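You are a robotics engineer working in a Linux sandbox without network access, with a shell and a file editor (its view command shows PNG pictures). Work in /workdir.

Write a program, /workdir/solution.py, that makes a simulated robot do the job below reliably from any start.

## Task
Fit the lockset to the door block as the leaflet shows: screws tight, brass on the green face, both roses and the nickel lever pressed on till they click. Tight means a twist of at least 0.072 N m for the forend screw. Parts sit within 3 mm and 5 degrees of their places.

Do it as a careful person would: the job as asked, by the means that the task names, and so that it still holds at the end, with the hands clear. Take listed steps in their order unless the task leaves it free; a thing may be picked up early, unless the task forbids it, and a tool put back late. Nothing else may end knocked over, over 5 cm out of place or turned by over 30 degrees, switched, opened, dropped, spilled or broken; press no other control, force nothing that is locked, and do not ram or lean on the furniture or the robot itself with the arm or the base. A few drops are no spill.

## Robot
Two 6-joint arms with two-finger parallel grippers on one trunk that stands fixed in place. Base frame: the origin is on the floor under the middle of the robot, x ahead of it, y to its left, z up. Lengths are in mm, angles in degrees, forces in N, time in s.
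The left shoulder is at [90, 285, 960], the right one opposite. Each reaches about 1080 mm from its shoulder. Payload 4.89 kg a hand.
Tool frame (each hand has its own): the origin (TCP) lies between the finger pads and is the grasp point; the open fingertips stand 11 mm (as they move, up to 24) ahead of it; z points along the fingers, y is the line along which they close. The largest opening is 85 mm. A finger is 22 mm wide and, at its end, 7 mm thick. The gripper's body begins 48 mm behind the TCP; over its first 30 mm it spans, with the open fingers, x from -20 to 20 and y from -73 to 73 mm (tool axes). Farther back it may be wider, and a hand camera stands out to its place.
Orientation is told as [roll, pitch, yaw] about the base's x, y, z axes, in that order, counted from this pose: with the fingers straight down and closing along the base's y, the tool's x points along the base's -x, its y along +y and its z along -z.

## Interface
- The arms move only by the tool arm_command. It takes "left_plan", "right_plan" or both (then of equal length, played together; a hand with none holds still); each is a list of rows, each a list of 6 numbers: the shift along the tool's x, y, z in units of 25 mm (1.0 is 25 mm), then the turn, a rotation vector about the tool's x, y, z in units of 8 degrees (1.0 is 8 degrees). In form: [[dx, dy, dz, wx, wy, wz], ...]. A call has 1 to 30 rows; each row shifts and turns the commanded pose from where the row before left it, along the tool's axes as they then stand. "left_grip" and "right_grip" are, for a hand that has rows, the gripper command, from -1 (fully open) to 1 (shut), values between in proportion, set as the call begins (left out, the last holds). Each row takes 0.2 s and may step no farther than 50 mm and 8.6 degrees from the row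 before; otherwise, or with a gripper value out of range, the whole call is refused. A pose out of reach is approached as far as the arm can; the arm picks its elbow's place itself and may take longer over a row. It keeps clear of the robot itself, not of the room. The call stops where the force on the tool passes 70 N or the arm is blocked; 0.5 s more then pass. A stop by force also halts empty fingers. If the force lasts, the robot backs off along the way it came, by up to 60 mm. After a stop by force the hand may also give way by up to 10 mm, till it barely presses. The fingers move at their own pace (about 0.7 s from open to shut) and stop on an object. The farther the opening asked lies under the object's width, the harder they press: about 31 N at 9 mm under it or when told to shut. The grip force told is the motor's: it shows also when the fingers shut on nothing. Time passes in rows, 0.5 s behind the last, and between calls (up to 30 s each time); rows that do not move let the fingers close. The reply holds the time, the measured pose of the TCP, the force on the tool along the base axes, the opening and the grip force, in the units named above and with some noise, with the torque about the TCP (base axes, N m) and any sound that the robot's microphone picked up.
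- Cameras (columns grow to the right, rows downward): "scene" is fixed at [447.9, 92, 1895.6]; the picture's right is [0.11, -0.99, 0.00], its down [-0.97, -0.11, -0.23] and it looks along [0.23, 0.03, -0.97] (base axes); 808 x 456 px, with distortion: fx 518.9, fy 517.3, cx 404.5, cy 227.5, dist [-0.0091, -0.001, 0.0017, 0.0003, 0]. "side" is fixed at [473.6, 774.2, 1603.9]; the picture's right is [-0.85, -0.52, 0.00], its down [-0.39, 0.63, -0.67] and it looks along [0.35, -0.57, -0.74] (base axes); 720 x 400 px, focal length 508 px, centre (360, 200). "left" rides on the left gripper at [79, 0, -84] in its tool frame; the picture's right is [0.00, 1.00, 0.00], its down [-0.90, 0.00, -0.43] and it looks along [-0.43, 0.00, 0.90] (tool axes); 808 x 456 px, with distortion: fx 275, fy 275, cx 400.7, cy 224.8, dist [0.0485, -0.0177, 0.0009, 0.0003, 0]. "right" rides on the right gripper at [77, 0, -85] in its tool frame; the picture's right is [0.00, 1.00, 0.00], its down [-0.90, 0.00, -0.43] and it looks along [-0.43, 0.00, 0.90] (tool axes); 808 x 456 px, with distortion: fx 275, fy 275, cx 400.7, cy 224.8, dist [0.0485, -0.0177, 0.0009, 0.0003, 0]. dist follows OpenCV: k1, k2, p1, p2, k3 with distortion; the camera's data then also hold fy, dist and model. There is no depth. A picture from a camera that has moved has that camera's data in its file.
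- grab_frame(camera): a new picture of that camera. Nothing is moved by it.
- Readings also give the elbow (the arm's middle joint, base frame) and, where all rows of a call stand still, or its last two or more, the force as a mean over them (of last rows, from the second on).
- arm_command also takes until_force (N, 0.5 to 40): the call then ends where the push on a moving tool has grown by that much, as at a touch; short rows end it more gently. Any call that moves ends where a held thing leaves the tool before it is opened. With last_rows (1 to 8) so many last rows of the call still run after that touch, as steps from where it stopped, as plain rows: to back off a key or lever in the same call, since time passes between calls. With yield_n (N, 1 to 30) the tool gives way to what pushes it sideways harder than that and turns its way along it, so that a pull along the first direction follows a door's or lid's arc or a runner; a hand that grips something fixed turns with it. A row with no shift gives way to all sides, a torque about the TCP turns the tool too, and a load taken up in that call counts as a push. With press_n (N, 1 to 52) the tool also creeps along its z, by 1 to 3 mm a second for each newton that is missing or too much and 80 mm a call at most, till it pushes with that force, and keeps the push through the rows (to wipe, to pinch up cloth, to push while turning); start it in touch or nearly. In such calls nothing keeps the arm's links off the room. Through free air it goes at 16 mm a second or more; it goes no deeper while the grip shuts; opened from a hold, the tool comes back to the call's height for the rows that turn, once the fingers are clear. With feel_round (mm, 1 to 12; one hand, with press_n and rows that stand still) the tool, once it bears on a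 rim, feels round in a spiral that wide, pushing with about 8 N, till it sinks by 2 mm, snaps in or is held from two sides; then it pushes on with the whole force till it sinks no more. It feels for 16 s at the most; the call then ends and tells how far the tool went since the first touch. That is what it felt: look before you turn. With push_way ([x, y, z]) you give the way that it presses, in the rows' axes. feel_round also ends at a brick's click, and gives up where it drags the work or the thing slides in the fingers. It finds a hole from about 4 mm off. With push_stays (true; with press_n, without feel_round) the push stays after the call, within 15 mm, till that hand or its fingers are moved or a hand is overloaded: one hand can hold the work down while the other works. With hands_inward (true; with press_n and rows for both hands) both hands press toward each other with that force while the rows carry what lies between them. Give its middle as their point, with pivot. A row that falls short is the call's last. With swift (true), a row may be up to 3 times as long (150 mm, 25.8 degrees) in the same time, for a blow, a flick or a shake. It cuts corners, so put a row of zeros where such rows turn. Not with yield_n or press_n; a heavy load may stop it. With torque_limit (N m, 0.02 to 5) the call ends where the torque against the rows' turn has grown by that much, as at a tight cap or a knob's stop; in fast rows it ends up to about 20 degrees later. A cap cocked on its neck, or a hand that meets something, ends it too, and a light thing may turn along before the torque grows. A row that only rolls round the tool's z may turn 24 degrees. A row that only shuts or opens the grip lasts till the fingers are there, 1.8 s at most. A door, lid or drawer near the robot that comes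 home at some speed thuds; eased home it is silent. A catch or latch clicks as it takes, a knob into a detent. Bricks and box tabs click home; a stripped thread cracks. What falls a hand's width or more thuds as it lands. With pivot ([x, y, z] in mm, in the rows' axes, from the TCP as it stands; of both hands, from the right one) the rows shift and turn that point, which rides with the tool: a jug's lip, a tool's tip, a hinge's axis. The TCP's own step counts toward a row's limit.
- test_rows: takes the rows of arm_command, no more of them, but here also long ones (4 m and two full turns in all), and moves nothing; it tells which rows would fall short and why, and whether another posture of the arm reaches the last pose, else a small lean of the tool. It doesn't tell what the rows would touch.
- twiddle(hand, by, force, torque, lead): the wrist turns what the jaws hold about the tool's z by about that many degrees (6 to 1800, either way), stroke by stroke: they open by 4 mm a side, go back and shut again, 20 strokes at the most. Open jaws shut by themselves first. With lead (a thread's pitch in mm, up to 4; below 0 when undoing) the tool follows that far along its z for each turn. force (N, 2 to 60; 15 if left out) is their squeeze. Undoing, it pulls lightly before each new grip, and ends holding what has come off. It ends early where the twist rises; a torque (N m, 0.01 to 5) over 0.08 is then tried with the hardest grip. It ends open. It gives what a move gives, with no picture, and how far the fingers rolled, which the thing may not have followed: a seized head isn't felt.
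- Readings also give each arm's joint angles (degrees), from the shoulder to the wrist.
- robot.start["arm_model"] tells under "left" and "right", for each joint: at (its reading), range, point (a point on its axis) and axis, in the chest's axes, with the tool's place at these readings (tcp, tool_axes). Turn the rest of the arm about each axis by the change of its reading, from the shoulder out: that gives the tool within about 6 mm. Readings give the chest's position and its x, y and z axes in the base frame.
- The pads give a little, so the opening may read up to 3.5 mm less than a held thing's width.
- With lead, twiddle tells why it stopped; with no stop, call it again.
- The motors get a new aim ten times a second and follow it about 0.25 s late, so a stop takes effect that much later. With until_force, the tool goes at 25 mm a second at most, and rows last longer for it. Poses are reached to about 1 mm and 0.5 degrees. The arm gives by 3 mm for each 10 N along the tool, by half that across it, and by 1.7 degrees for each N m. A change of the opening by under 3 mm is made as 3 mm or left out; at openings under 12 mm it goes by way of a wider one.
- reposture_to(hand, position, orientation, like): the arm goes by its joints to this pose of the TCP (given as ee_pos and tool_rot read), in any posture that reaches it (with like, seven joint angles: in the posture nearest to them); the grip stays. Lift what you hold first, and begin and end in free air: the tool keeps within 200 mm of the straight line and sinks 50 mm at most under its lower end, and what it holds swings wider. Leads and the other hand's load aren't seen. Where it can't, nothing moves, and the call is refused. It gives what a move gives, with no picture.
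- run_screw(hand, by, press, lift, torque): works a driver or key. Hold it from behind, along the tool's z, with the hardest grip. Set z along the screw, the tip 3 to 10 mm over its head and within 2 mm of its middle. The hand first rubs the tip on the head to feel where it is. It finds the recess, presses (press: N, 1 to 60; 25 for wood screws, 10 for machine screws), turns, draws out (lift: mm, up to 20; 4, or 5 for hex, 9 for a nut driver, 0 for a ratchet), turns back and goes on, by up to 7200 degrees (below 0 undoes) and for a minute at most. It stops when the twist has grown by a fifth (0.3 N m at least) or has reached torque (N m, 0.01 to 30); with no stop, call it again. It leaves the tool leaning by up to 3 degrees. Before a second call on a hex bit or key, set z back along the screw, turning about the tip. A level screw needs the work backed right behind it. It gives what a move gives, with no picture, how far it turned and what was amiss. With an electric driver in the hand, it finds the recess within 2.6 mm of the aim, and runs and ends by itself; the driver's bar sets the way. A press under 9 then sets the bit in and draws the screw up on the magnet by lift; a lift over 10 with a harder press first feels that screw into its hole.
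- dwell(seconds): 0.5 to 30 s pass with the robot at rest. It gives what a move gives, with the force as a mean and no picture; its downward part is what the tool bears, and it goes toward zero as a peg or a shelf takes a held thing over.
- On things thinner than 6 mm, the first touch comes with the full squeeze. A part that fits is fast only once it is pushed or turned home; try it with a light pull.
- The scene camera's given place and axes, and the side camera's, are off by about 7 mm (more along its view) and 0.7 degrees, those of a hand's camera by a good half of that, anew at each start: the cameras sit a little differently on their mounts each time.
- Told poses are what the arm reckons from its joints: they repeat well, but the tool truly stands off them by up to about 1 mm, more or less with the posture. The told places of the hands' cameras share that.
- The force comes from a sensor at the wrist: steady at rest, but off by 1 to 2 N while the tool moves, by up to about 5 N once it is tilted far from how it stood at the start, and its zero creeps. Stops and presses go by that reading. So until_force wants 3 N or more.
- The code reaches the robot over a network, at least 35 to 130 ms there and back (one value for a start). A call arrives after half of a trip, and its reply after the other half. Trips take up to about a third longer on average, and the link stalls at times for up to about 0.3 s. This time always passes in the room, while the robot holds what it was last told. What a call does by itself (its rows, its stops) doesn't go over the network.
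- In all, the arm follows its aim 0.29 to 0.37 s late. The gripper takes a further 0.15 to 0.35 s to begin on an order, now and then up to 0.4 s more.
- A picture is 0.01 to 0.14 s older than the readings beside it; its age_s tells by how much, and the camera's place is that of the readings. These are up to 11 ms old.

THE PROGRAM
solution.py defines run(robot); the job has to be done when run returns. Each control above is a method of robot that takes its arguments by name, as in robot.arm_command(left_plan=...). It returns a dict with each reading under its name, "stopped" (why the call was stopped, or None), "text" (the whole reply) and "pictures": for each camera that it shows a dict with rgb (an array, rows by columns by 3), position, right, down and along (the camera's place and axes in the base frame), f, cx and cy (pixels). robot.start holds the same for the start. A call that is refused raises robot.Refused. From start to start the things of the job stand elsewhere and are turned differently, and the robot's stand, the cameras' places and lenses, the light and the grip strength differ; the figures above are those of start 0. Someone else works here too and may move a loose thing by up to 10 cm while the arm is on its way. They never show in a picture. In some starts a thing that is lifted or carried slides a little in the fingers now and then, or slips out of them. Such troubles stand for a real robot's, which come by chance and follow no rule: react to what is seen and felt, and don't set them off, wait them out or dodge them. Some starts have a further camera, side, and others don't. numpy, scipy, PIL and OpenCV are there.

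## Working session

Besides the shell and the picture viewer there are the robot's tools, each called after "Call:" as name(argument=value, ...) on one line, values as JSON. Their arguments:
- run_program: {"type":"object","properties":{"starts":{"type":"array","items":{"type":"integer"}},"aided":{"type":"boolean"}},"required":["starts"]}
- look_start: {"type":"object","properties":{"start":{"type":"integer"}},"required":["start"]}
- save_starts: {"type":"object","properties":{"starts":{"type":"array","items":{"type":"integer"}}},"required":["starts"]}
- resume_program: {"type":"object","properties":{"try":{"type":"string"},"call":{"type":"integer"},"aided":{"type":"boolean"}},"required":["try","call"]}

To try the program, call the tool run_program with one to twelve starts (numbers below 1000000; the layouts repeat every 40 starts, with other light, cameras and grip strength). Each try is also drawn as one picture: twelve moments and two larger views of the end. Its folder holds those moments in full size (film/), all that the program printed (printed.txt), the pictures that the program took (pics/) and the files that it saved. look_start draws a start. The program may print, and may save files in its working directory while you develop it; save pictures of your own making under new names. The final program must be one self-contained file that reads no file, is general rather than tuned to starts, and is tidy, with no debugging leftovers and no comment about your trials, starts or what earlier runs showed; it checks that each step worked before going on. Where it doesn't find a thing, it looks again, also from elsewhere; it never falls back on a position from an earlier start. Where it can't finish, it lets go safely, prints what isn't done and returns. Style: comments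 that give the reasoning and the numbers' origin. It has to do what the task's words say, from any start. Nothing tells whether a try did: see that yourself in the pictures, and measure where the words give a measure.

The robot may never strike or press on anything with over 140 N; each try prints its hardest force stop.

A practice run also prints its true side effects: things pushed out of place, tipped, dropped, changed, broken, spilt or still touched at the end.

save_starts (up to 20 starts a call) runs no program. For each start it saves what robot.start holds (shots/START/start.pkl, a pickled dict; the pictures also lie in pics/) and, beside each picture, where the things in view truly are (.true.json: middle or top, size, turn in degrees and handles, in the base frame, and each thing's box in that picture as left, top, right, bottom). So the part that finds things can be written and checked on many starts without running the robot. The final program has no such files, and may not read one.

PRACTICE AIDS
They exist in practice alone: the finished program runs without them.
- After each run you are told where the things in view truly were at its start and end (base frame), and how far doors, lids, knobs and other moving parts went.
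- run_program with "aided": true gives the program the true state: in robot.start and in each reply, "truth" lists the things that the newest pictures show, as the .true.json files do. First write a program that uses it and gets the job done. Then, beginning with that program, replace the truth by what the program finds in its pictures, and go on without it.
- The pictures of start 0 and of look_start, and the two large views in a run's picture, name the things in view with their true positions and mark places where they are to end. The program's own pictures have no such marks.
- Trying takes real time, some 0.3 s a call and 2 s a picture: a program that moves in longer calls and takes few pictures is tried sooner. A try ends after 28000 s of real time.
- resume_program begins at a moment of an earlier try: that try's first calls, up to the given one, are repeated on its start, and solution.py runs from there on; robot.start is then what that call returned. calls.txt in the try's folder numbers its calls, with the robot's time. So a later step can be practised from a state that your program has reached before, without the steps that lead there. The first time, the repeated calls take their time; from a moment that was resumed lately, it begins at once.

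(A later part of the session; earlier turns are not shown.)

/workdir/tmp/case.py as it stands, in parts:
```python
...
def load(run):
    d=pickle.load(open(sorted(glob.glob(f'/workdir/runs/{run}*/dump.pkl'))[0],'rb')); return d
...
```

Call:
run_program(starts=[210,211,212,213,214,215,216,217,218,219], aided=false)

```text
start 210: the program ran to its end; ended at 1931 s after 881 calls; force stops 0; side effects: none; picture: runs/095_start210/film.png
truly, at the start (base frame, mm): mortise lock middle [802.0, 241.0, 780.0], turned -96.0 degrees; brass lever middle [642.0, 288.0, 729.0], turned 7.0 degrees; thumbturn cylinder middle [573.0, -145.0, 757.0], turned -143.0 degrees; forend screw middle [824.0, -162.0, 723.0], turned -85.0 degrees; forend screw middle [574.0, -315.0, 723.0], turned 173.0 degrees; brass rose middle [822.0, 382.0, 725.0], turned -20.0 degrees; nickel rose middle [781.0, -73.0, 725.0], turned 104.0 degrees; nickel lever middle [777.0, -308.0, 729.0], turned -73.0 degrees
truly, at the end (base frame, mm): mortise lock middle [720.0, 30.0, 869.0], turned -90.0 degrees; brass lever middle [750.0, 47.0, 797.0], turned -75.0 degrees; thumbturn cylinder middle [693.0, 17.0, 842.0], turned 90.0 degrees; forend screw middle [652.0, 30.0, 892.0], turned -155.0 degrees; forend screw middle [788.0, 30.0, 892.0], turned -127.0 degrees; brass rose middle [750.0, 57.0, 843.0], turned 0.0 degrees; nickel rose middle [750.0, 3.0, 843.0], turned 0.0 degrees; nickel lever middle [749.0, -31.0, 797.0], turned -179.0 degrees
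truly, parts that move: way bar (green end pushed in: it drives in; red: o slides from -5 (shut) to 5 (open) mm: 5 at the start, 5 to 5 on the way, 5 at the end; electric cross screwdriver shaft turns from 0 (shut) to 360 (open) degrees: -0 at the start, -0 to -0 on the way, -0 at the end
Trouble: the nickel lever has slipped out of the right hand.
Trouble: there is no free way for the left hand.
The lockset is fitted.

start 211: the program ran to its end; ended at 1906 s after 860 calls; force stops 0; side effects: none; picture: runs/095_start211/film.png
truly, at the start (base frame, mm): mortise lock middle [810.0, 258.0, 780.0], turned -65.0 degrees; brass lever middle [619.0, 319.0, 729.0], turned 4.0 degrees; thumbturn cylinder middle [634.0, -101.0, 757.0], turned -103.0 degrees; forend screw middle [594.0, -47.0, 723.0], turned -86.0 degrees; forend screw middle [573.0, 184.0, 723.0], turned 18.0 degrees; brass rose middle [745.0, 477.0, 725.0], turned -77.0 degrees; nickel rose middle [796.0, -67.0, 725.0], turned -168.0 degrees; nickel lever middle [673.0, -329.0, 729.0], turned -116.0 degrees; electric cross screwdriver middle [816.0, -238.0, 879.0], turned -69.0 degrees; way bar (green end pushed in: it drives in; red: o middle [811.0, -239.0, 828.0], slid to 5.0 (shut -5.0, open 5.0); drilled block middle [676.0, -94.0, 729.0], turned -66.0 degrees; cross screwdriver middle [846.0, -316.0, 821.0], turned -69.0 degrees; slotted block middle [810.0, 258.0, 742.0], turned -65.0 degrees; electric cross screwdriver shaft middle [816.0, -237.0, 775.0], turned to -0.0 degrees (shut 0.0, open 360.0)
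truly, at the end (base frame, mm): mortise lock middle [720.0, 80.0, 869.0], turned -90.0 degrees; brass lever middle [750.0, 97.0, 797.0], turned -92.0 degrees; thumbturn cylinder middle [693.0, 67.0, 842.0], turned -90.0 degrees; forend screw middle [652.0, 80.0, 892.0], turned -158.0 degrees; forend screw middle [788.0, 80.0, 892.0], turned -132.0 degrees; brass rose middle [750.0, 107.0, 843.0], turned 0.0 degrees; nickel rose middle [750.0, 53.0, 843.0], turned -180.0 degrees; nickel lever middle [750.0, 19.0, 797.0], turned -15.0 degrees
truly, parts that move: way bar (green end pushed in: it drives in; red: o slides from -5 (shut) to 5 (open) mm: 5 at the start, 5 to 5 on the way, 5 at the end; electric cross screwdriver shaft turns from 0 (shut) to 360 (open) degrees: -0 at the start, -0 to -0 on the way, -0 at the end
The lockset is fitted.

start 212: the program ran to its end; ended at 1935 s after 879 calls; force stops 0; side effects: none; picture: runs/095_start212/film.png
truly, at the start (base frame, mm): mortise lock middle [802.0, 162.0, 780.0], turned -79.0 degrees; brass lever middle [647.0, 235.0, 729.0], turned -3.0 degrees; thumbturn cylinder middle [559.0, -254.0, 757.0], turned 145.0 degrees; forend screw middle [797.0, -211.0, 723.0], turned -109.0 degrees; forend screw middle [800.0, -372.0, 723.0], turned 106.0 degrees; brass rose middle [830.0, 298.0, 725.0], turned 73.0 degrees; nickel rose middle [761.0, -87.0, 725.0], turned -45.0 degrees; nickel lever middle [647.0, -372.0, 729.0], turned -115.0 degrees
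truly, at the end (base frame, mm): mortise lock middle [720.0, 30.0, 869.0], turned -90.0 degrees; brass lever middle [750.0, 47.0, 797.0], turned -82.0 degrees; thumbturn cylinder middle [692.0, 17.0, 842.0], turned -90.0 degrees; forend screw middle [652.0, 30.0, 892.0], turned -40.0 degrees; forend screw middle [788.0, 30.0, 892.0], turned -129.0 degrees; brass rose middle [750.0, 57.0, 843.0], turned -180.0 degrees; nickel rose middle [750.0, 3.0, 843.0], turned 180.0 degrees; nickel lever middle [749.0, -31.0, 797.0], turned -178.0 degrees
truly, parts that move: way bar (green end pushed in: it drives in; red: o slides from -5 (shut) to 5 (open) mm: 5 at the start, 5 to 5 on the way, 5 at the end; electric cross screwdriver shaft turns from 0 (shut) to 360 (open) degrees: -0 at the start, -0 to -0 on the way, -0 at the end
The lockset is fitted.

start 213: the program ran to its end; ended at 1884 s after 885 calls; force stops 0; side effects: none; picture: runs/095_start213/film.png
truly, at the start (base frame, mm): mortise lock middle [876.0, 181.0, 780.0], turned -91.0 degrees; brass lever middle [710.0, 263.0, 729.0], turned -11.0 degrees; thumbturn cylinder middle [753.0, -255.0, 757.0], turned -122.0 degrees; forend screw middle [695.0, 57.0, 723.0], turned 144.0 degrees; forend screw middle [606.0, 51.0, 723.0], turned 110.0 degrees; brass rose middle [691.0, 119.0, 725.0], turned -142.0 degrees; nickel rose middle [591.0, -102.0, 725.0], turned -60.0 degrees; nickel lever middle [669.0, -405.0, 729.0], turned -121.0 degrees; slotted block middle [876.0, 181.0, 742.0], turned -91.0 degrees
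truly, at the end (base frame, mm): mortise lock middle [770.0, -20.0, 869.0], turned -90.0 degrees; brass lever middle [800.0, -3.0, 797.0], turned -93.0 degrees; thumbturn cylinder middle [744.0, -33.0, 842.0], turned -90.0 degrees; forend screw middle [702.0, -20.0, 892.0], turned 150.0 degrees; forend screw middle [838.0, -20.0, 892.0], turned 83.0 degrees; brass rose middle [800.0, 7.0, 843.0], turned 180.0 degrees; nickel rose middle [800.0, -47.0, 843.0], turned 180.0 degrees; nickel lever middle [801.0, -81.0, 797.0], turned -6.0 degrees
truly, parts that move: way bar (green end pushed in: it drives in; red: o slides from -5 (shut) to 5 (open) mm: 5 at the start, 5 to 5 on the way, 5 at the end; electric cross screwdriver shaft turns from 0 (shut) to 360 (open) degrees: -0 at the start, -0 to -0 on the way, -0 at the end
The lockset is fitted.

start 214: the program ran to its end; ended at 1854 s after 868 calls; force stops 0; side effects: none; picture: runs/095_start214/film.png
truly, at the start (base frame, mm): mortise lock middle [858.0, 157.0, 780.0], turned -91.0 degrees; brass lever middle [722.0, 288.0, 729.0], turned 10.0 degrees; thumbturn cylinder middle [625.0, 78.0, 757.0], turned -40.0 degrees; forend screw middle [774.0, 54.0, 723.0], turned 18.0 degrees; forend screw middle [748.0, -128.0, 723.0], turned -147.0 degrees; brass rose middle [849.0, 268.0, 725.0], turned 118.0 degrees; nickel rose middle [725.0, 162.0, 725.0], turned -165.0 degrees; nickel lever middle [755.0, -414.0, 729.0], turned -81.0 degrees; drilled block middle [680.0, -200.0, 729.0], turned -90.0 degrees; electric cross screwdriver middle [865.0, -323.0, 879.0], turned -77.0 degrees
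truly, at the end (base frame, mm): mortise lock middle [770.0, -20.0, 869.0], turned -90.0 degrees; brass lever middle [800.0, -3.0, 797.0], turned -96.0 degrees; thumbturn cylinder middle [744.0, -33.0, 842.0], turned 90.0 degrees; forend screw middle [838.0, -20.0, 892.0], turned -133.0 degrees; forend screw middle [702.0, -20.0, 892.0], turned 168.0 degrees; brass rose middle [800.0, 7.0, 843.0], turned 0.0 degrees; nickel rose middle [800.0, -47.0, 843.0], turned -180.0 degrees; nickel lever middle [800.0, -81.0, 797.0], turned -4.0 degrees
truly, parts that move: way bar (green end pushed in: it drives in; red: o slides from -5 (shut) to 5 (open) mm: 5 at the start, 5 to 5 on the way, 5 at the end; electric cross screwdriver shaft turns from 0 (shut) to 360 (open) degrees: -0 at the start, -0 to -0 on the way, -0 at the end
The lockset is fitted.

start 215: the program ran to its end; ended at 1976 s after 924 calls; force stops 0; side effects: none; picture: runs/095_start215/film.png
truly, at the start (base frame, mm): mortise lock middle [833.0, 502.0, 780.0], turned -88.0 degrees; brass lever middle [737.0, 643.0, 729.0], turned -18.0 degrees; thumbturn cylinder middle [937.0, 413.0, 757.0], turned -143.0 degrees; forend screw middle [625.0, 185.0, 723.0], turned -81.0 degrees; forend screw middle [810.0, 253.0, 723.0], turned 180.0 degrees; brass rose middle [902.0, 744.0, 725.0], turned 173.0 degrees; nickel rose middle [668.0, 66.0, 725.0], turned -69.0 degrees; nickel lever middle [757.0, 56.0, 729.0], turned -94.0 degrees
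truly, at the end (base frame, mm): mortise lock middle [770.0, 380.0, 869.0], turned -90.0 degrees; brass lever middle [800.0, 397.0, 797.0], turned -95.0 degrees; thumbturn cylinder middle [744.0, 367.0, 842.0], turned 90.0 degrees; forend screw middle [702.0, 380.0, 892.0], turned -146.0 degrees; forend screw middle [838.0, 380.0, 892.0], turned 82.0 degrees; brass rose middle [800.0, 407.0, 843.0], turned 180.0 degrees; nickel rose middle [800.0, 353.0, 843.0], turned -180.0 degrees; nickel lever middle [801.0, 319.0, 797.0], turned -3.0 degrees
truly, parts that move: way bar (green end pushed in: it drives in; red: o slides from -5 (shut) to 5 (open) mm: 5 at the start, 5 to 5 on the way, 5 at the end; electric cross screwdriver shaft turns from 0 (shut) to 360 (open) degrees: -0 at the start, -0 to -0 on the way, -0 at the end
The lockset is fitted.

start 216: the program ran to its end; ended at 1869 s after 896 calls; force stops 0; side effects: none; picture: runs/095_start216/film.png
truly, at the start (base frame, mm): mortise lock middle [838.0, 132.0, 780.0], turned -92.0 degrees; brass lever middle [754.0, 249.0, 729.0], turned -1.0 degrees; thumbturn cylinder middle [597.0, -180.0, 757.0], turned -146.0 degrees; forend screw middle [654.0, 105.0, 723.0], turned 152.0 degrees; forend screw middle [612.0, -43.0, 723.0], turned -159.0 degrees; brass rose middle [779.0, 388.0, 725.0], turned -122.0 degrees; nickel rose middle [884.0, -157.0, 725.0], turned 96.0 degrees; nickel lever middle [697.0, -375.0, 729.0], turned -116.0 degrees; drilled block middle [680.0, -200.0, 729.0], turned -90.0 degrees; electric cross screwdriver middle [939.0, -263.0, 879.0], turned -116.0 degrees; cross screwdriver middle [903.0, -339.0, 821.0], turned -116.0 degrees
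truly, at the end (base frame, mm): mortise lock middle [770.0, -20.0, 869.0], turned -90.0 degrees; brass lever middle [800.0, -3.0, 797.0], turned -112.0 degrees; thumbturn cylinder middle [744.0, -33.0, 842.0], turned -90.0 degrees; forend screw middle [702.0, -20.0, 892.0], turned 103.0 degrees; brass rose middle [800.0, 7.0, 843.0], turned 180.0 degrees; nickel rose middle [800.0, -47.0, 843.0], turned 0.0 degrees; nickel lever middle [802.0, -81.0, 797.0], turned -1.0 degrees
truly, parts that move: way bar (green end pushed in: it drives in; red: o slides from -5 (shut) to 5 (open) mm: 5 at the start, 5 to 5 on the way, 5 at the end; electric cross screwdriver shaft turns from 0 (shut) to 360 (open) degrees: -0 at the start, -0 to -0 on the way, -0 at the end
The lockset is fitted.

start 217: the program ran to its end; ended at 1992 s after 890 calls; force stops 0; side effects: none; picture: runs/095_start217/film.png
truly, at the start (base frame, mm): mortise lock middle [857.0, 211.0, 780.0], turned -99.0 degrees; brass lever middle [657.0, 223.0, 729.0], turned 11.0 degrees; thumbturn cylinder middle [617.0, 33.0, 757.0], turned 70.0 degrees; forend screw middle [926.0, 51.0, 723.0], turned 174.0 degrees; forend screw middle [643.0, -274.0, 723.0], turned -43.0 degrees; brass rose middle [855.0, 442.0, 725.0], turned -46.0 degrees; nickel rose middle [786.0, -29.0, 725.0], turned 82.0 degrees; nickel lever middle [746.0, -312.0, 729.0], turned -99.0 degrees; drilled block middle [680.0, -100.0, 729.0], turned -90.0 degrees
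truly, at the end (base frame, mm): mortise lock middle [770.0, 80.0, 869.0], turned -90.0 degrees; brass lever middle [800.0, 97.0, 797.0], turned -79.0 degrees; thumbturn cylinder middle [743.0, 67.0, 842.0], turned 90.0 degrees; forend screw middle [838.0, 80.0, 892.0], turned -72.0 degrees; forend screw middle [702.0, 80.0, 892.0], turned -150.0 degrees; brass rose middle [800.0, 107.0, 843.0], turned 0.0 degrees; nickel rose middle [800.0, 53.0, 843.0], turned 0.0 degrees; nickel lever middle [799.0, 19.0, 797.0], turned -179.0 degrees
truly, parts that move: way bar (green end pushed in: it drives in; red: o slides from -5 (shut) to 5 (open) mm: 5 at the start, 5 to 5 on the way, 5 at the end; electric cross screwdriver shaft turns from 0 (shut) to 360 (open) degrees: -0 at the start, -0 to -0 on the way, -0 at the end
The lockset is fitted.

start 218: the program ran to its end; ended at 2070 s after 973 calls; force stops 0; side effects: none; picture: runs/095_start218/film.png
truly, at the start (base frame, mm): mortise lock middle [931.0, 270.0, 780.0], turned -139.0 degrees; brass lever middle [951.0, 439.0, 729.0], turned -35.0 degrees; thumbturn cylinder middle [600.0, 237.0, 757.0], turned -106.0 degrees; forend screw middle [813.0, 397.0, 723.0], turned 103.0 degrees; forend screw middle [871.0, 85.0, 723.0], turned 41.0 degrees; brass rose middle [1078.0, 511.0, 725.0], turned 54.0 degrees; nickel rose middle [720.0, 99.0, 725.0], turned -178.0 degrees; nickel lever middle [504.0, 25.0, 729.0], turned -131.0 degrees; electric cross screwdriver middle [680.0, -70.0, 879.0], turned -133.0 degrees; cross screwdriver middle [624.0, -132.0, 821.0], turned -133.0 degrees; way bar (green end pushed in: it drives in; red: o middle [677.0, -67.0, 828.0], slid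 to 5.0 (shut -5.0, open 5.0)
truly, at the end (base frame, mm): mortise lock middle [814.0, 219.0, 869.0], turned -135.0 degrees; brass lever middle [846.0, 210.0, 797.0], turned -138.0 degrees; thumbturn cylinder middle [785.0, 229.0, 842.0], turned 45.0 degrees; forend screw middle [765.0, 267.0, 892.0], turned 123.0 degrees; forend screw middle [861.0, 171.0, 892.0], turned 168.0 degrees; brass rose middle [854.0, 217.0, 843.0], turned -45.0 degrees; nickel rose middle [815.0, 179.0, 843.0], turned 135.0 degrees; nickel lever middle [792.0, 154.0, 797.0], turned -50.0 degrees
truly, parts that move: way bar (green end pushed in: it drives in; red: o slides from -5 (shut) to 5 (open) mm: 5 at the start, 5 to 5 on the way, 5 at the end; electric cross screwdriver shaft turns from 0 (shut) to 360 (open) degrees: -0 at the start, -0 to -0 on the way, -0 at the end
Trouble: the brass rose has slipped out of the left hand.
The lockset is fitted.

start 219: the program ran to its end; ended at 2223 s after 990 calls; force stops 0; side effects: none; picture: runs/095_start219/film.png
truly, at the start (base frame, mm): mortise lock middle [873.0, 268.0, 780.0], turned -110.0 degrees; brass lever middle [651.0, 320.0, 729.0], turned 0.0 degrees; thumbturn cylinder middle [611.0, 79.0, 757.0], turned 179.0 degrees; forend screw middle [725.0, -59.0, 723.0], turned 165.0 degrees; forend screw middle [804.0, -313.0, 723.0], turned -85.0 degrees; brass rose middle [869.0, 503.0, 725.0], turned 102.0 degrees; nickel rose middle [821.0, -66.0, 725.0], turned -163.0 degrees; nickel lever middle [697.0, -272.0, 729.0], turned -72.0 degrees
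truly, at the end (base frame, mm): mortise lock middle [770.0, 80.0, 869.0], turned -90.0 degrees; brass lever middle [800.0, 97.0, 797.0], turned -72.0 degrees; thumbturn cylinder middle [743.0, 67.0, 842.0], turned -90.0 degrees; forend screw middle [838.0, 80.0, 892.0], turned -131.0 degrees; forend screw middle [702.0, 80.0, 892.0], turned -152.0 degrees; brass rose middle [800.0, 107.0, 843.0], turned 180.0 degrees; nickel rose middle [800.0, 53.0, 843.0], turned -180.0 degrees; nickel lever middle [798.0, 19.0, 797.0], turned -180.0 degrees
truly, parts that move: way bar (green end pushed in: it drives in; red: o slides from -5 (shut) to 5 (open) mm: 5 at the start, 5 to 5 on the way, 5 at the end; electric cross screwdriver shaft turns from 0 (shut) to 360 (open) degrees: -0 at the start, -0 to -0 on the way, -0 at the end
Trouble: the fingers do not get down round the screw's head.
Trouble: the nickel lever has slipped out of the left hand.
Trouble: the nickel lever has slipped out of the left hand.
The lockset is fitted.
```

View /workdir/runs/095_start216/film.png

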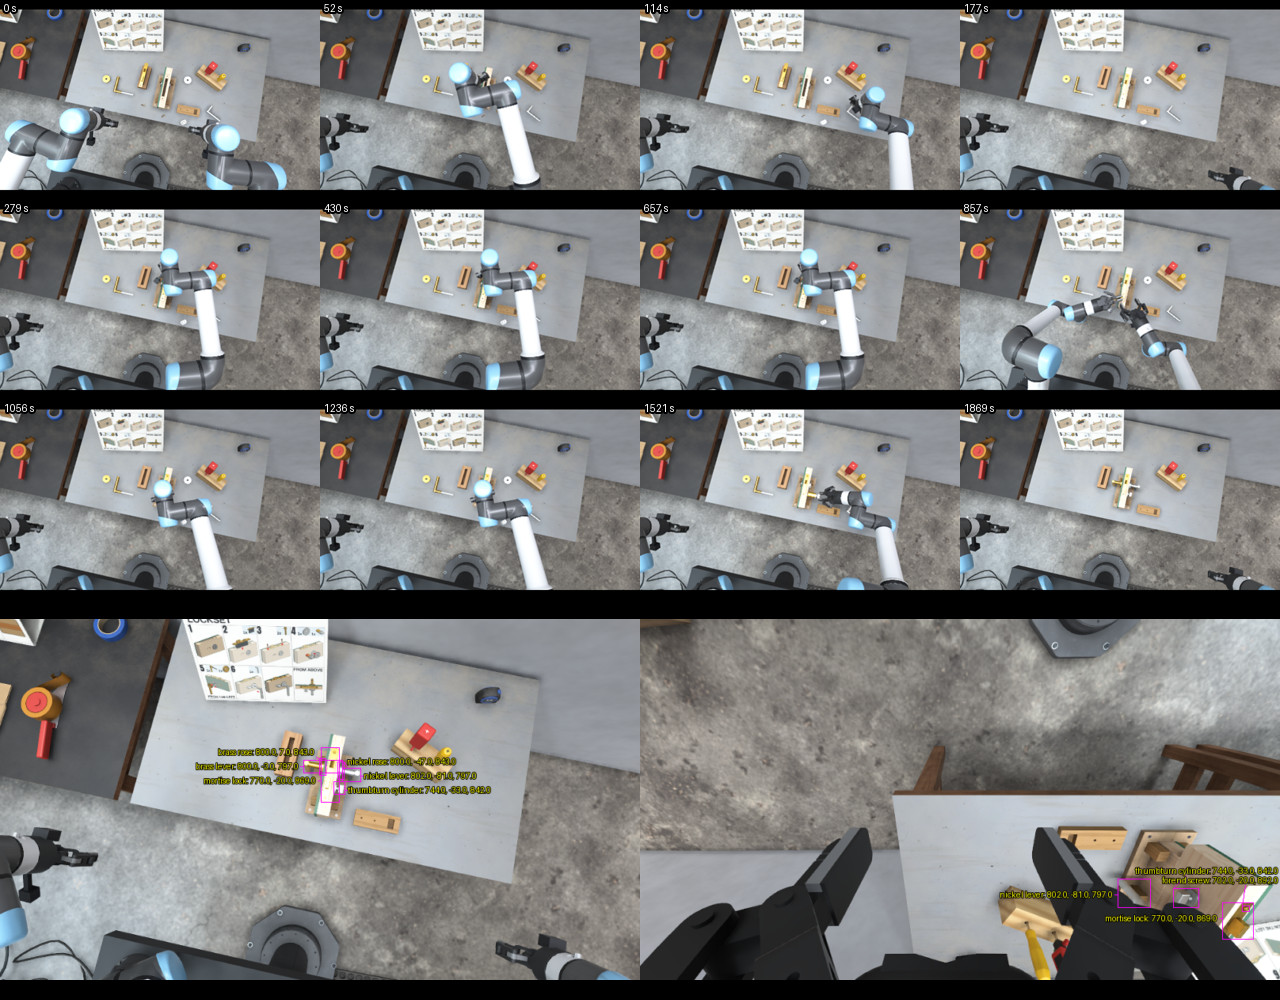

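```bash
cd /workdir; ls runs/095_start216 runs/095_start216/film; sed -n '100,104p' runs/095_start216/calls.txt | cut -c1-300; grep -c -i "snap\|click" runs/095_start21*/calls.txt; grep -c -i "torque" runs/095_start21*/calls.txt
```

```text
runs/095_start216:
calls.txt
film
film.png
pics
printed.txt
solution.py

runs/095_start216/film:
00_0s.png
01_52s.png
02_114s.png
03_177s.png
04_279s.png
05_430s.png
06_657s.png
07_857s.png
08_1056s.png
09_1236s.png
10_1521s.png
11_1869s.png
100 253.1 s arm_command
101 257.9 s arm_command
102 259.6 s arm_command
103 264.8 s arm_command
104 264.9 s grab_frame
runs/095_start210/calls.txt:0
runs/095_start211/calls.txt:0
runs/095_start212/calls.txt:0
runs/095_start213/calls.txt:0
runs/095_start214/calls.txt:0
runs/095_start215/calls.txt:0
runs/095_start216/calls.txt:0
runs/095_start217/calls.txt:0
runs/095_start218/calls.txt:0
runs/095_start219/calls.txt:0
runs/095_start210/calls.txt:0
runs/095_start211/calls.txt:0
runs/095_start212/calls.txt:0
runs/095_start213/calls.txt:0
runs/095_start214/calls.txt:0
runs/095_start215/calls.txt:0
runs/095_start216/calls.txt:0
runs/095_start217/calls.txt:0
runs/095_start218/calls.txt:0
runs/095_start219/calls.txt:0
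```

```bash
cd /workdir; ls runs/095_start216/pics | grep png | tail -8; cat tmp/mont.py
```

```text
935_left.png
937_left.png
940_left.png
943_left.png
953_left.png
955_left.png
957_left.png
960_right.png
import sys,cv2,numpy as np,glob
d=sys.argv[1]; ims=[]
for n in sys.argv[2:]:
    f=glob.glob(f'/workdir/runs/{d}/pics/{n}_*.png')[0]; im=cv2.resize(cv2.imread(f),(646,365)); cv2.putText(im,f.split('/')[-1],(5,20),0,0.6,(0,255,255),2); ims.append(im)
while len(ims)%2: ims.append(ims[0]*0)
cv2.imwrite('/workdir/tmp/a.png',np.vstack([np.hstack(ims[i:i+2]) for i in range(0,len(ims),2)]))
```

```bash
cd /workdir; python tmp/mont.py 095_start216 940 943 953 955
```

```text
(no output)
```

View /workdir/tmp/a.png

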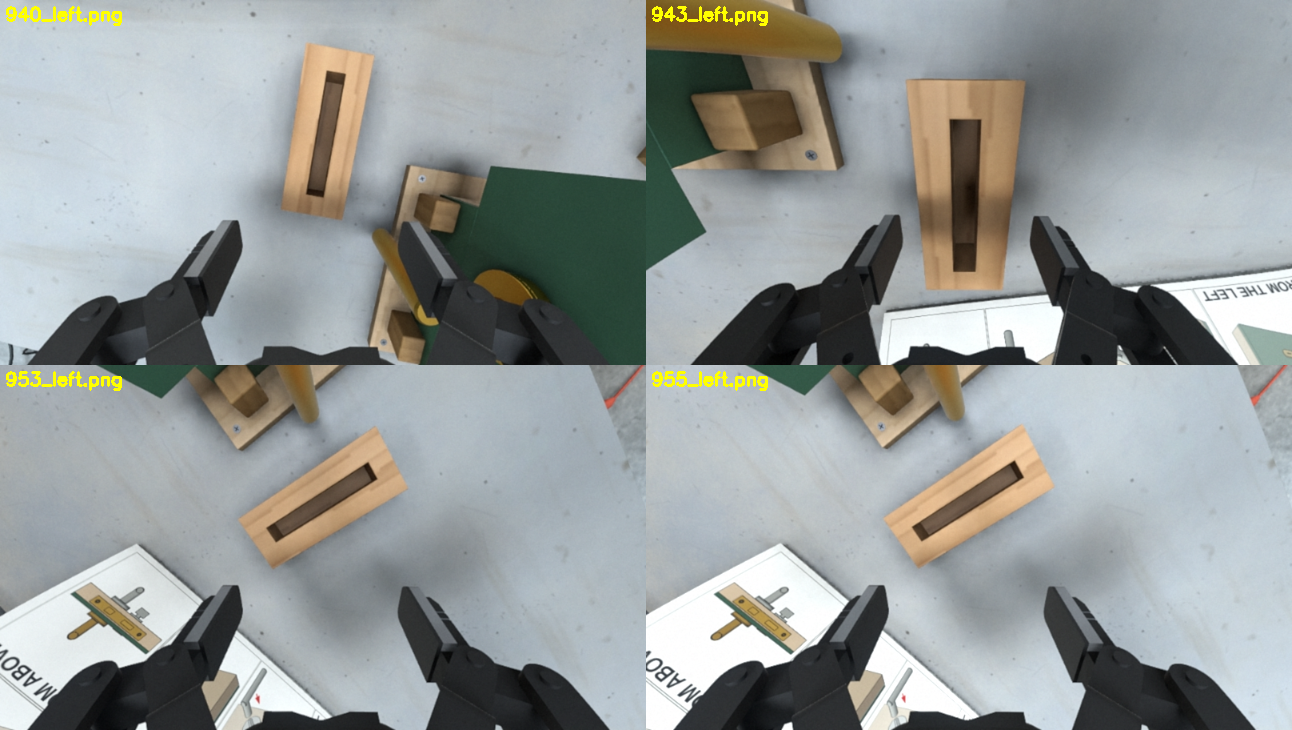

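```bash
cd /workdir; cat > tmp/v1.py <<'E'
import glob,json,cv2,numpy as np,os
P=np.array([838,-20,902.]); out=[]
fs=sorted(glob.glob('/workdir/runs/095_start216/pics/*.png'),key=lambda f:int(os.path.basename(f).split('_')[0]))
for f in fs[::-1]:
    s=json.load(open(f[:-3]+'json')); d=P-s['position']; z=d@s['along']
    if z<=0 or s['position'][2]<960 or np.linalg.norm(d)>330: continue
    u,v=s['cx']+s['f']*(d@s['right'])/z,s['cy']+s['f']*(d@s['down'])/z
    if 60<u<748 and 45<v<300:
        im=cv2.imread(f)[int(v)-45:int(v)+45,int(u)-60:int(u)+60]; im=cv2.resize(im,(360,270),interpolation=cv2.INTER_CUBIC); cv2.putText(im,os.path.basename(f),(5,20),0,0.6,(0,0,255),2); out.append(im)
    if len(out)==3: break
cv2.imwrite('/workdir/tmp/a.png',np.hstack(out))
E
python tmp/v1.py
```

```text
(no output)
```

View /workdir/tmp/a.png

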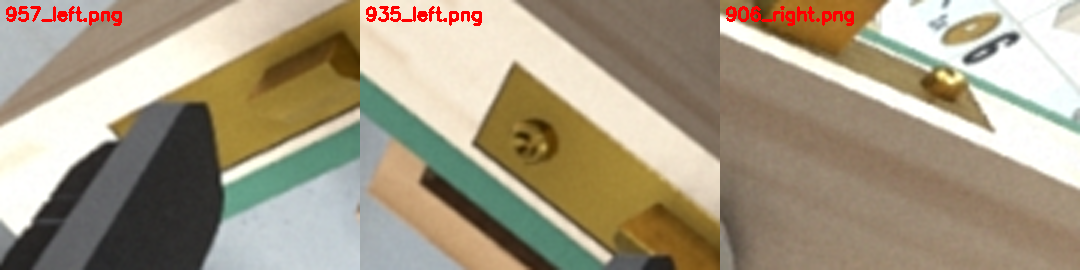

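Call:
run_program(starts=[220,221,222,223,224,225,226,227,228,229], aided=false)

```text
start 220: the program ran to its end; ended at 2033 s after 880 calls; force stops 0; side effects: none; picture: runs/096_start220/film.png
truly, at the start (base frame, mm): mortise lock middle [855.0, 284.0, 780.0], turned -118.0 degrees; brass lever middle [659.0, 252.0, 729.0], turned -13.0 degrees; thumbturn cylinder middle [795.0, -175.0, 757.0], turned -151.0 degrees; forend screw middle [801.0, 183.0, 723.0], turned 99.0 degrees; forend screw middle [621.0, -269.0, 723.0], turned 160.0 degrees; brass rose middle [914.0, 479.0, 725.0], turned -176.0 degrees; nickel rose middle [631.0, 53.0, 725.0], turned -84.0 degrees; nickel lever middle [704.0, -301.0, 729.0], turned -105.0 degrees; drilled block middle [680.0, -100.0, 729.0], turned -90.0 degrees; electric cross screwdriver middle [923.0, -215.0, 879.0], turned -90.0 degrees
truly, at the end (base frame, mm): mortise lock middle [770.0, 80.0, 869.0], turned -90.0 degrees; brass lever middle [800.0, 97.0, 797.0], turned -89.0 degrees; thumbturn cylinder middle [743.0, 67.0, 842.0], turned -90.0 degrees; forend screw middle [838.0, 80.0, 892.0], turned 77.0 degrees; forend screw middle [702.0, 80.0, 892.0], turned 170.0 degrees; brass rose middle [800.0, 107.0, 843.0], turned 0.0 degrees; nickel rose middle [800.0, 53.0, 843.0], turned 180.0 degrees; nickel lever middle [799.0, 19.0, 797.0], turned -166.0 degrees
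truly, parts that move: way bar (green end pushed in: it drives in; red: o slides from -5 (shut) to 5 (open) mm: 5 at the start, 5 to 5 on the way, 5 at the end; electric cross screwdriver shaft turns from 0 (shut) to 360 (open) degrees: -0 at the start, -0 to -0 on the way, -0 at the end
Trouble: the mortise lock has slipped out of the left hand.
Trouble: the brass rose has slipped out of the left hand.
The lockset is fitted.

start 221: the program ran to its end; ended at 1963 s after 865 calls; force stops 0; side effects: none; picture: runs/096_start221/film.png
truly, at the start (base frame, mm): mortise lock middle [845.0, 143.0, 780.0], turned -70.0 degrees; brass lever middle [664.0, 196.0, 729.0], turned 6.0 degrees; thumbturn cylinder middle [612.0, -132.0, 757.0], turned -49.0 degrees; forend screw middle [766.0, -496.0, 723.0], turned -71.0 degrees; forend screw middle [694.0, 96.0, 723.0], turned 94.0 degrees; brass rose middle [716.0, 377.0, 725.0], turned -8.0 degrees; nickel rose middle [957.0, -110.0, 725.0], turned 30.0 degrees; nickel lever middle [675.0, -360.0, 729.0], turned -77.0 degrees; drilled block middle [680.0, -200.0, 729.0], turned -90.0 degrees; electric cross screwdriver middle [880.0, -334.0, 879.0], turned -126.0 degrees
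truly, at the end (base frame, mm): mortise lock middle [770.0, -20.0, 869.0], turned -90.0 degrees; brass lever middle [800.0, -3.0, 797.0], turned -101.0 degrees; thumbturn cylinder middle [743.0, -33.0, 842.0], turned 90.0 degrees; forend screw middle [838.0, -20.0, 892.0], turned -174.0 degrees; forend screw middle [702.0, -20.0, 892.0], turned 91.0 degrees; brass rose middle [800.0, 7.0, 843.0], turned 0.0 degrees; nickel rose middle [800.0, -47.0, 843.0], turned 0.0 degrees; nickel lever middle [800.0, -81.0, 797.0], turned -2.0 degrees
truly, parts that move: way bar (green end pushed in: it drives in; red: o slides from -5 (shut) to 5 (open) mm: 5 at the start, 5 to 5 on the way, 5 at the end; electric cross screwdriver shaft turns from 0 (shut) to 360 (open) degrees: -0 at the start, -0 to -0 on the way, -0 at the end
The lockset is fitted.

start 222: the program ran to its end; ended at 1811 s after 839 calls; force stops 0; side effects: none; picture: runs/096_start222/film.png
truly, at the start (base frame, mm): mortise lock middle [872.0, 173.0, 780.0], turned -97.0 degrees; brass lever middle [698.0, 234.0, 729.0], turned -17.0 degrees; thumbturn cylinder middle [641.0, 118.0, 757.0], turned 100.0 degrees; forend screw middle [927.0, -8.0, 723.0], turned -93.0 degrees; forend screw middle [746.0, -78.0, 723.0], turned 178.0 degrees; brass rose middle [670.0, 422.0, 725.0], turned -1.0 degrees; nickel rose middle [594.0, -62.0, 725.0], turned -144.0 degrees; nickel lever middle [656.0, -323.0, 729.0], turned -76.0 degrees
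truly, at the end (base frame, mm): mortise lock middle [770.0, 30.0, 869.0], turned -90.0 degrees; brass lever middle [800.0, 47.0, 797.0], turned -93.0 degrees; thumbturn cylinder middle [743.0, 17.0, 842.0], turned -90.0 degrees; forend screw middle [702.0, 30.0, 892.0], turned -117.0 degrees; forend screw middle [838.0, 30.0, 892.0], turned 100.0 degrees; brass rose middle [800.0, 57.0, 843.0], turned 0.0 degrees; nickel rose middle [800.0, 3.0, 843.0], turned -180.0 degrees; nickel lever middle [800.0, -31.0, 797.0], turned -5.0 degrees
truly, parts that move: way bar (green end pushed in: it drives in; red: o slides from -5 (shut) to 5 (open) mm: 5 at the start, 5 to 5 on the way, 5 at the end; electric cross screwdriver shaft turns from 0 (shut) to 360 (open) degrees: -0 at the start, -0 to -0 on the way, -0 at the end
The lockset is fitted.

start 223: the program ran to its end; ended at 2006 s after 919 calls; force stops 0; side effects: none; picture: runs/096_start223/film.png
truly, at the start (base frame, mm): mortise lock middle [920.0, 152.0, 780.0], turned -83.0 degrees; brass lever middle [753.0, 251.0, 729.0], turned -1.0 degrees; thumbturn cylinder middle [810.0, -224.0, 757.0], turned 134.0 degrees; forend screw middle [995.0, -45.0, 723.0], turned -39.0 degrees; forend screw middle [699.0, 80.0, 723.0], turned -162.0 degrees; brass rose middle [876.0, 338.0, 725.0], turned 48.0 degrees; nickel rose middle [820.0, -130.0, 725.0], turned 134.0 degrees; nickel lever middle [748.0, -400.0, 729.0], turned -117.0 degrees
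truly, at the end (base frame, mm): mortise lock middle [820.0, -20.0, 869.0], turned -90.0 degrees; brass lever middle [850.0, -3.0, 797.0], turned -88.0 degrees; thumbturn cylinder middle [794.0, -33.0, 842.0], turned -90.0 degrees; forend screw middle [888.0, -20.0, 892.0], turned -127.0 degrees; forend screw middle [752.0, -20.0, 892.0], turned 121.0 degrees; brass rose middle [850.0, 7.0, 843.0], turned 0.0 degrees; nickel rose middle [850.0, -47.0, 843.0], turned 0.0 degrees; nickel lever middle [850.0, -81.0, 797.0], turned -167.0 degrees
truly, parts that move: way bar (green end pushed in: it drives in; red: o slides from -5 (shut) to 5 (open) mm: 5 at the start, 5 to 5 on the way, 5 at the end; electric cross screwdriver shaft turns from 0 (shut) to 360 (open) degrees: -0 at the start, -0 to -0 on the way, -0 at the end
The lockset is fitted.

start 224: the program ran to its end; ended at 1902 s after 865 calls; force stops 0; side effects: none; picture: runs/096_start224/film.png
truly, at the start (base frame, mm): mortise lock middle [760.0, 266.0, 780.0], turned -95.0 degrees; brass lever middle [665.0, 413.0, 729.0], turned 8.0 degrees; thumbturn cylinder middle [741.0, -138.0, 757.0], turned 23.0 degrees; forend screw middle [748.0, -191.0, 723.0], turned -176.0 degrees; forend screw middle [795.0, -73.0, 723.0], turned -97.0 degrees; brass rose middle [786.0, 429.0, 725.0], turned 105.0 degrees; nickel rose middle [737.0, 14.0, 725.0], turned 48.0 degrees; nickel lever middle [622.0, -209.0, 729.0], turned -81.0 degrees; electric cross screwdriver middle [904.0, -82.0, 879.0], turned -68.0 degrees; drilled block middle [630.0, -50.0, 729.0], turned -90.0 degrees
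truly, at the end (base frame, mm): mortise lock middle [720.0, 130.0, 869.0], turned -90.0 degrees; brass lever middle [750.0, 147.0, 797.0], turned -88.0 degrees; thumbturn cylinder middle [693.0, 117.0, 842.0], turned 90.0 degrees; forend screw middle [652.0, 130.0, 892.0], turned 166.0 degrees; forend screw middle [788.0, 130.0, 892.0], turned -137.0 degrees; brass rose middle [750.0, 157.0, 843.0], turned 180.0 degrees; nickel rose middle [750.0, 103.0, 843.0], turned 180.0 degrees; nickel lever middle [749.0, 69.0, 797.0], turned -174.0 degrees
truly, parts that move: way bar (green end pushed in: it drives in; red: o slides from -5 (shut) to 5 (open) mm: 5 at the start, 5 to 5 on the way, 5 at the end; electric cross screwdriver shaft turns from 0 (shut) to 360 (open) degrees: -0 at the start, -0 to -0 on the way, -0 at the end
The lockset is fitted.

start 225: the program ran to its end; ended at 1940 s after 883 calls; force stops 0; side effects: none; picture: runs/096_start225/film.png
truly, at the start (base frame, mm): mortise lock middle [873.0, 206.0, 780.0], turned -90.0 degrees; brass lever middle [710.0, 262.0, 729.0], turned 7.0 degrees; thumbturn cylinder middle [622.0, 40.0, 757.0], turned 111.0 degrees; forend screw middle [801.0, -222.0, 723.0], turned -115.0 degrees; forend screw middle [911.0, -17.0, 723.0], turned -36.0 degrees; brass rose middle [848.0, 415.0, 725.0], turned 81.0 degrees; nickel rose middle [766.0, -45.0, 725.0], turned -20.0 degrees; nickel lever middle [621.0, -275.0, 729.0], turned -96.0 degrees; drilled block middle [680.0, -100.0, 729.0], turned -90.0 degrees; electric cross screwdriver middle [890.0, -102.0, 879.0], turned -88.0 degrees
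truly, at the end (base frame, mm): mortise lock middle [770.0, 80.0, 869.0], turned -90.0 degrees; brass lever middle [800.0, 97.0, 797.0], turned -77.0 degrees; thumbturn cylinder middle [743.0, 67.0, 842.0], turned 90.0 degrees; forend screw middle [838.0, 80.0, 892.0], turned -129.0 degrees; forend screw middle [702.0, 80.0, 892.0], turned 140.0 degrees; brass rose middle [800.0, 107.0, 843.0], turned -180.0 degrees; nickel rose middle [800.0, 53.0, 843.0], turned 180.0 degrees; nickel lever middle [799.0, 19.0, 797.0], turned -179.0 degrees
truly, parts that move: way bar (green end pushed in: it drives in; red: o slides from -5 (shut) to 5 (open) mm: 5 at the start, 5 to 5 on the way, 5 at the end; electric cross screwdriver shaft turns from 0 (shut) to 360 (open) degrees: -0 at the start, -0 to -0 on the way, -0 at the end
Trouble: the nickel rose has slipped out of the right hand.
The lockset is fitted.

start 226: the program ran to its end; ended at 1918 s after 868 calls; force stops 0; side effects: none; picture: runs/096_start226/film.png
truly, at the start (base frame, mm): mortise lock middle [857.0, 69.0, 780.0], turned -85.0 degrees; brass lever middle [746.0, 247.0, 729.0], turned 7.0 degrees; thumbturn cylinder middle [608.0, 81.0, 757.0], turned 86.0 degrees; forend screw middle [601.0, -267.0, 723.0], turned -132.0 degrees; forend screw middle [597.0, -86.0, 723.0], turned -173.0 degrees; brass rose middle [885.0, 184.0, 725.0], turned -170.0 degrees; nickel rose middle [766.0, -223.0, 725.0], turned -128.0 degrees; nickel lever middle [716.0, -411.0, 729.0], turned -103.0 degrees; drilled block middle [680.0, -250.0, 729.0], turned -90.0 degrees; electric cross screwdriver middle [938.0, -380.0, 879.0], turned -92.0 degrees; way bar (green end pushed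 in: it drives in; red: o middle [933.0, -380.0, 828.0], slid to 5.0 (shut -5.0, open 5.0)
truly, at the end (base frame, mm): mortise lock middle [770.0, -70.0, 869.0], turned -90.0 degrees; brass lever middle [800.0, -53.0, 797.0], turned -91.0 degrees; thumbturn cylinder middle [744.0, -83.0, 842.0], turned 90.0 degrees; forend screw middle [702.0, -70.0, 892.0], turned 153.0 degrees; forend screw middle [838.0, -70.0, 892.0], turned -158.0 degrees; brass rose middle [800.0, -43.0, 843.0], turned 180.0 degrees; nickel rose middle [800.0, -97.0, 843.0], turned -180.0 degrees; nickel lever middle [800.0, -131.0, 797.0], turned -14.0 degrees
truly, parts that move: way bar (green end pushed in: it drives in; red: o slides from -5 (shut) to 5 (open) mm: 5 at the start, 5 to 5 on the way, 5 at the end; electric cross screwdriver shaft turns from 0 (shut) to 360 (open) degrees: -0 at the start, -0 to -0 on the way, -0 at the end
The lockset is fitted.

start 227: the program ran to its end; ended at 1794 s after 835 calls; force stops 0; side effects: none; picture: runs/096_start227/film.png
truly, at the start (base frame, mm): mortise lock middle [807.0, 259.0, 780.0], turned -116.0 degrees; brass lever middle [615.0, 247.0, 729.0], turned -5.0 degrees; thumbturn cylinder middle [700.0, -61.0, 757.0], turned -125.0 degrees; forend screw middle [697.0, 115.0, 723.0], turned -18.0 degrees; forend screw middle [735.0, -173.0, 723.0], turned 121.0 degrees; brass rose middle [679.0, 497.0, 725.0], turned -68.0 degrees; nickel rose middle [761.0, 137.0, 725.0], turned 26.0 degrees; nickel lever middle [608.0, -368.0, 729.0], turned -82.0 degrees; electric cross screwdriver middle [802.0, -280.0, 879.0], turned -123.0 degrees; slotted block middle [807.0, 259.0, 742.0], turned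 -116.0 degrees; cross screwdriver middle [757.0, -350.0, 821.0], turned -123.0 degrees; way bar (green end pushed in: it drives in; red: o middle [798.0, -277.0, 828.0], slid to 5.0 (shut -5.0, open 5.0)
truly, at the end (base frame, mm): mortise lock middle [720.0, 30.0, 869.0], turned -90.0 degrees; brass lever middle [751.0, 47.0, 797.0], turned -103.0 degrees; thumbturn cylinder middle [693.0, 17.0, 842.0], turned -90.0 degrees; forend screw middle [788.0, 30.0, 892.0], turned 95.0 degrees; forend screw middle [652.0, 30.0, 892.0], turned 157.0 degrees; brass rose middle [750.0, 57.0, 843.0], turned 0.0 degrees; nickel rose middle [750.0, 3.0, 843.0], turned 0.0 degrees; nickel lever middle [751.0, -31.0, 797.0], turned -2.0 degrees; cross screwdriver middle [757.0, -350.0, 821.0], turned -123.0 degrees
truly, parts that move: way bar (green end pushed in: it drives in; red: o slides from -5 (shut) to 5 (open) mm: 5 at the start, 5 to 5 on the way, 5 at the end; electric cross screwdriver shaft turns from 0 (shut) to 360 (open) degrees: -0 at the start, -0 to -0 on the way, -0 at the end
The lockset is fitted.

start 228: the program ran to its end; ended at 2052 s after 928 calls; force stops 0; side effects: none; picture: runs/096_start228/film.png
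truly, at the start (base frame, mm): mortise lock middle [824.0, 440.0, 780.0], turned -83.0 degrees; brass lever middle [644.0, 534.0, 729.0], turned -2.0 degrees; thumbturn cylinder middle [703.0, -24.0, 757.0], turned -54.0 degrees; forend screw middle [836.0, 374.0, 723.0], turned -95.0 degrees; forend screw middle [890.0, 257.0, 723.0], turned 9.0 degrees; brass rose middle [875.0, 556.0, 725.0], turned -5.0 degrees; nickel rose middle [639.0, 368.0, 725.0], turned 144.0 degrees; nickel lever middle [645.0, -159.0, 729.0], turned -60.0 degrees; electric cross screwdriver middle [838.0, -82.0, 879.0], turned -101.0 degrees; cross screwdriver middle [823.0, -165.0, 821.0], turned -101.0 degrees; way bar (green end pushed in: it drives in; red: o middle [833.0, -82.0, 828.0], slid to 5.0 (shut -5.0, open 5.0); drilled block middle [630.0, 50.0, 729.0], turned -90.0 degrees; electric cross screwdriver shaft middle [838.0, -82.0, 775.0], turned to -0.0 degrees (shut 0.0, open 360.0); tool block middle [831.0, -124.0, 755.0], turned -101.0 degrees
truly, at the end (base frame, mm): mortise lock middle [720.0, 230.0, 869.0], turned -90.0 degrees; brass lever middle [751.0, 247.0, 797.0], turned -92.0 degrees; thumbturn cylinder middle [694.0, 217.0, 842.0], turned 90.0 degrees; forend screw middle [788.0, 230.0, 892.0], turned 57.0 degrees; forend screw middle [652.0, 230.0, 892.0], turned 28.0 degrees; brass rose middle [750.0, 257.0, 843.0], turned -180.0 degrees; nickel rose middle [750.0, 203.0, 843.0], turned 0.0 degrees; nickel lever middle [751.0, 169.0, 797.0], turned -8.0 degrees
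truly, parts that move: way bar (green end pushed in: it drives in; red: o slides from -5 (shut) to 5 (open) mm: 5 at the start, 5 to 5 on the way, 5 at the end; electric cross screwdriver shaft turns from 0 (shut) to 360 (open) degrees: -0 at the start, -0 to -0 on the way, -0 at the end
Trouble: the thumbturn cylinder has slipped out of the right hand.
The lockset is fitted.

start 229: the program ran to its end; ended at 2006 s after 946 calls; force stops 0; side effects: none; picture: runs/096_start229/film.png
truly, at the start (base frame, mm): mortise lock middle [892.0, 269.0, 780.0], turned -99.0 degrees; brass lever middle [717.0, 349.0, 729.0], turned -5.0 degrees; thumbturn cylinder middle [695.0, 132.0, 757.0], turned -130.0 degrees; forend screw middle [983.0, 42.0, 723.0], turned 148.0 degrees; forend screw middle [716.0, 205.0, 723.0], turned 84.0 degrees; brass rose middle [981.0, 162.0, 725.0], turned -161.0 degrees; nickel rose middle [893.0, 174.0, 725.0], turned -167.0 degrees; nickel lever middle [841.0, -295.0, 729.0], turned -127.0 degrees; drilled block middle [730.0, -100.0, 729.0], turned -90.0 degrees
truly, at the end (base frame, mm): mortise lock middle [820.0, 80.0, 869.0], turned -90.0 degrees; brass lever middle [850.0, 97.0, 797.0], turned -86.0 degrees; thumbturn cylinder middle [793.0, 67.0, 842.0], turned 90.0 degrees; forend screw middle [888.0, 80.0, 892.0], turned -158.0 degrees; forend screw middle [752.0, 80.0, 892.0], turned 156.0 degrees; brass rose middle [850.0, 107.0, 843.0], turned 0.0 degrees; nickel rose middle [850.0, 53.0, 843.0], turned 180.0 degrees; nickel lever middle [849.0, 19.0, 797.0], turned -175.0 degrees
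truly, parts that move: way bar (green end pushed in: it drives in; red: o slides from -5 (shut) to 5 (open) mm: 5 at the start, 5 to 5 on the way, 5 at the end; electric cross screwdriver shaft turns from 0 (shut) to 360 (open) degrees: -0 at the start, -0 to -0 on the way, -0 at the end
The lockset is fitted.
```

```bash
cd /workdir; grep -n -i "#.*\(start [0-9]\|trial\|earlier run\|tried out\|debug\|layout\|practice\)" solution.py | head
```

```text
(no output)
```

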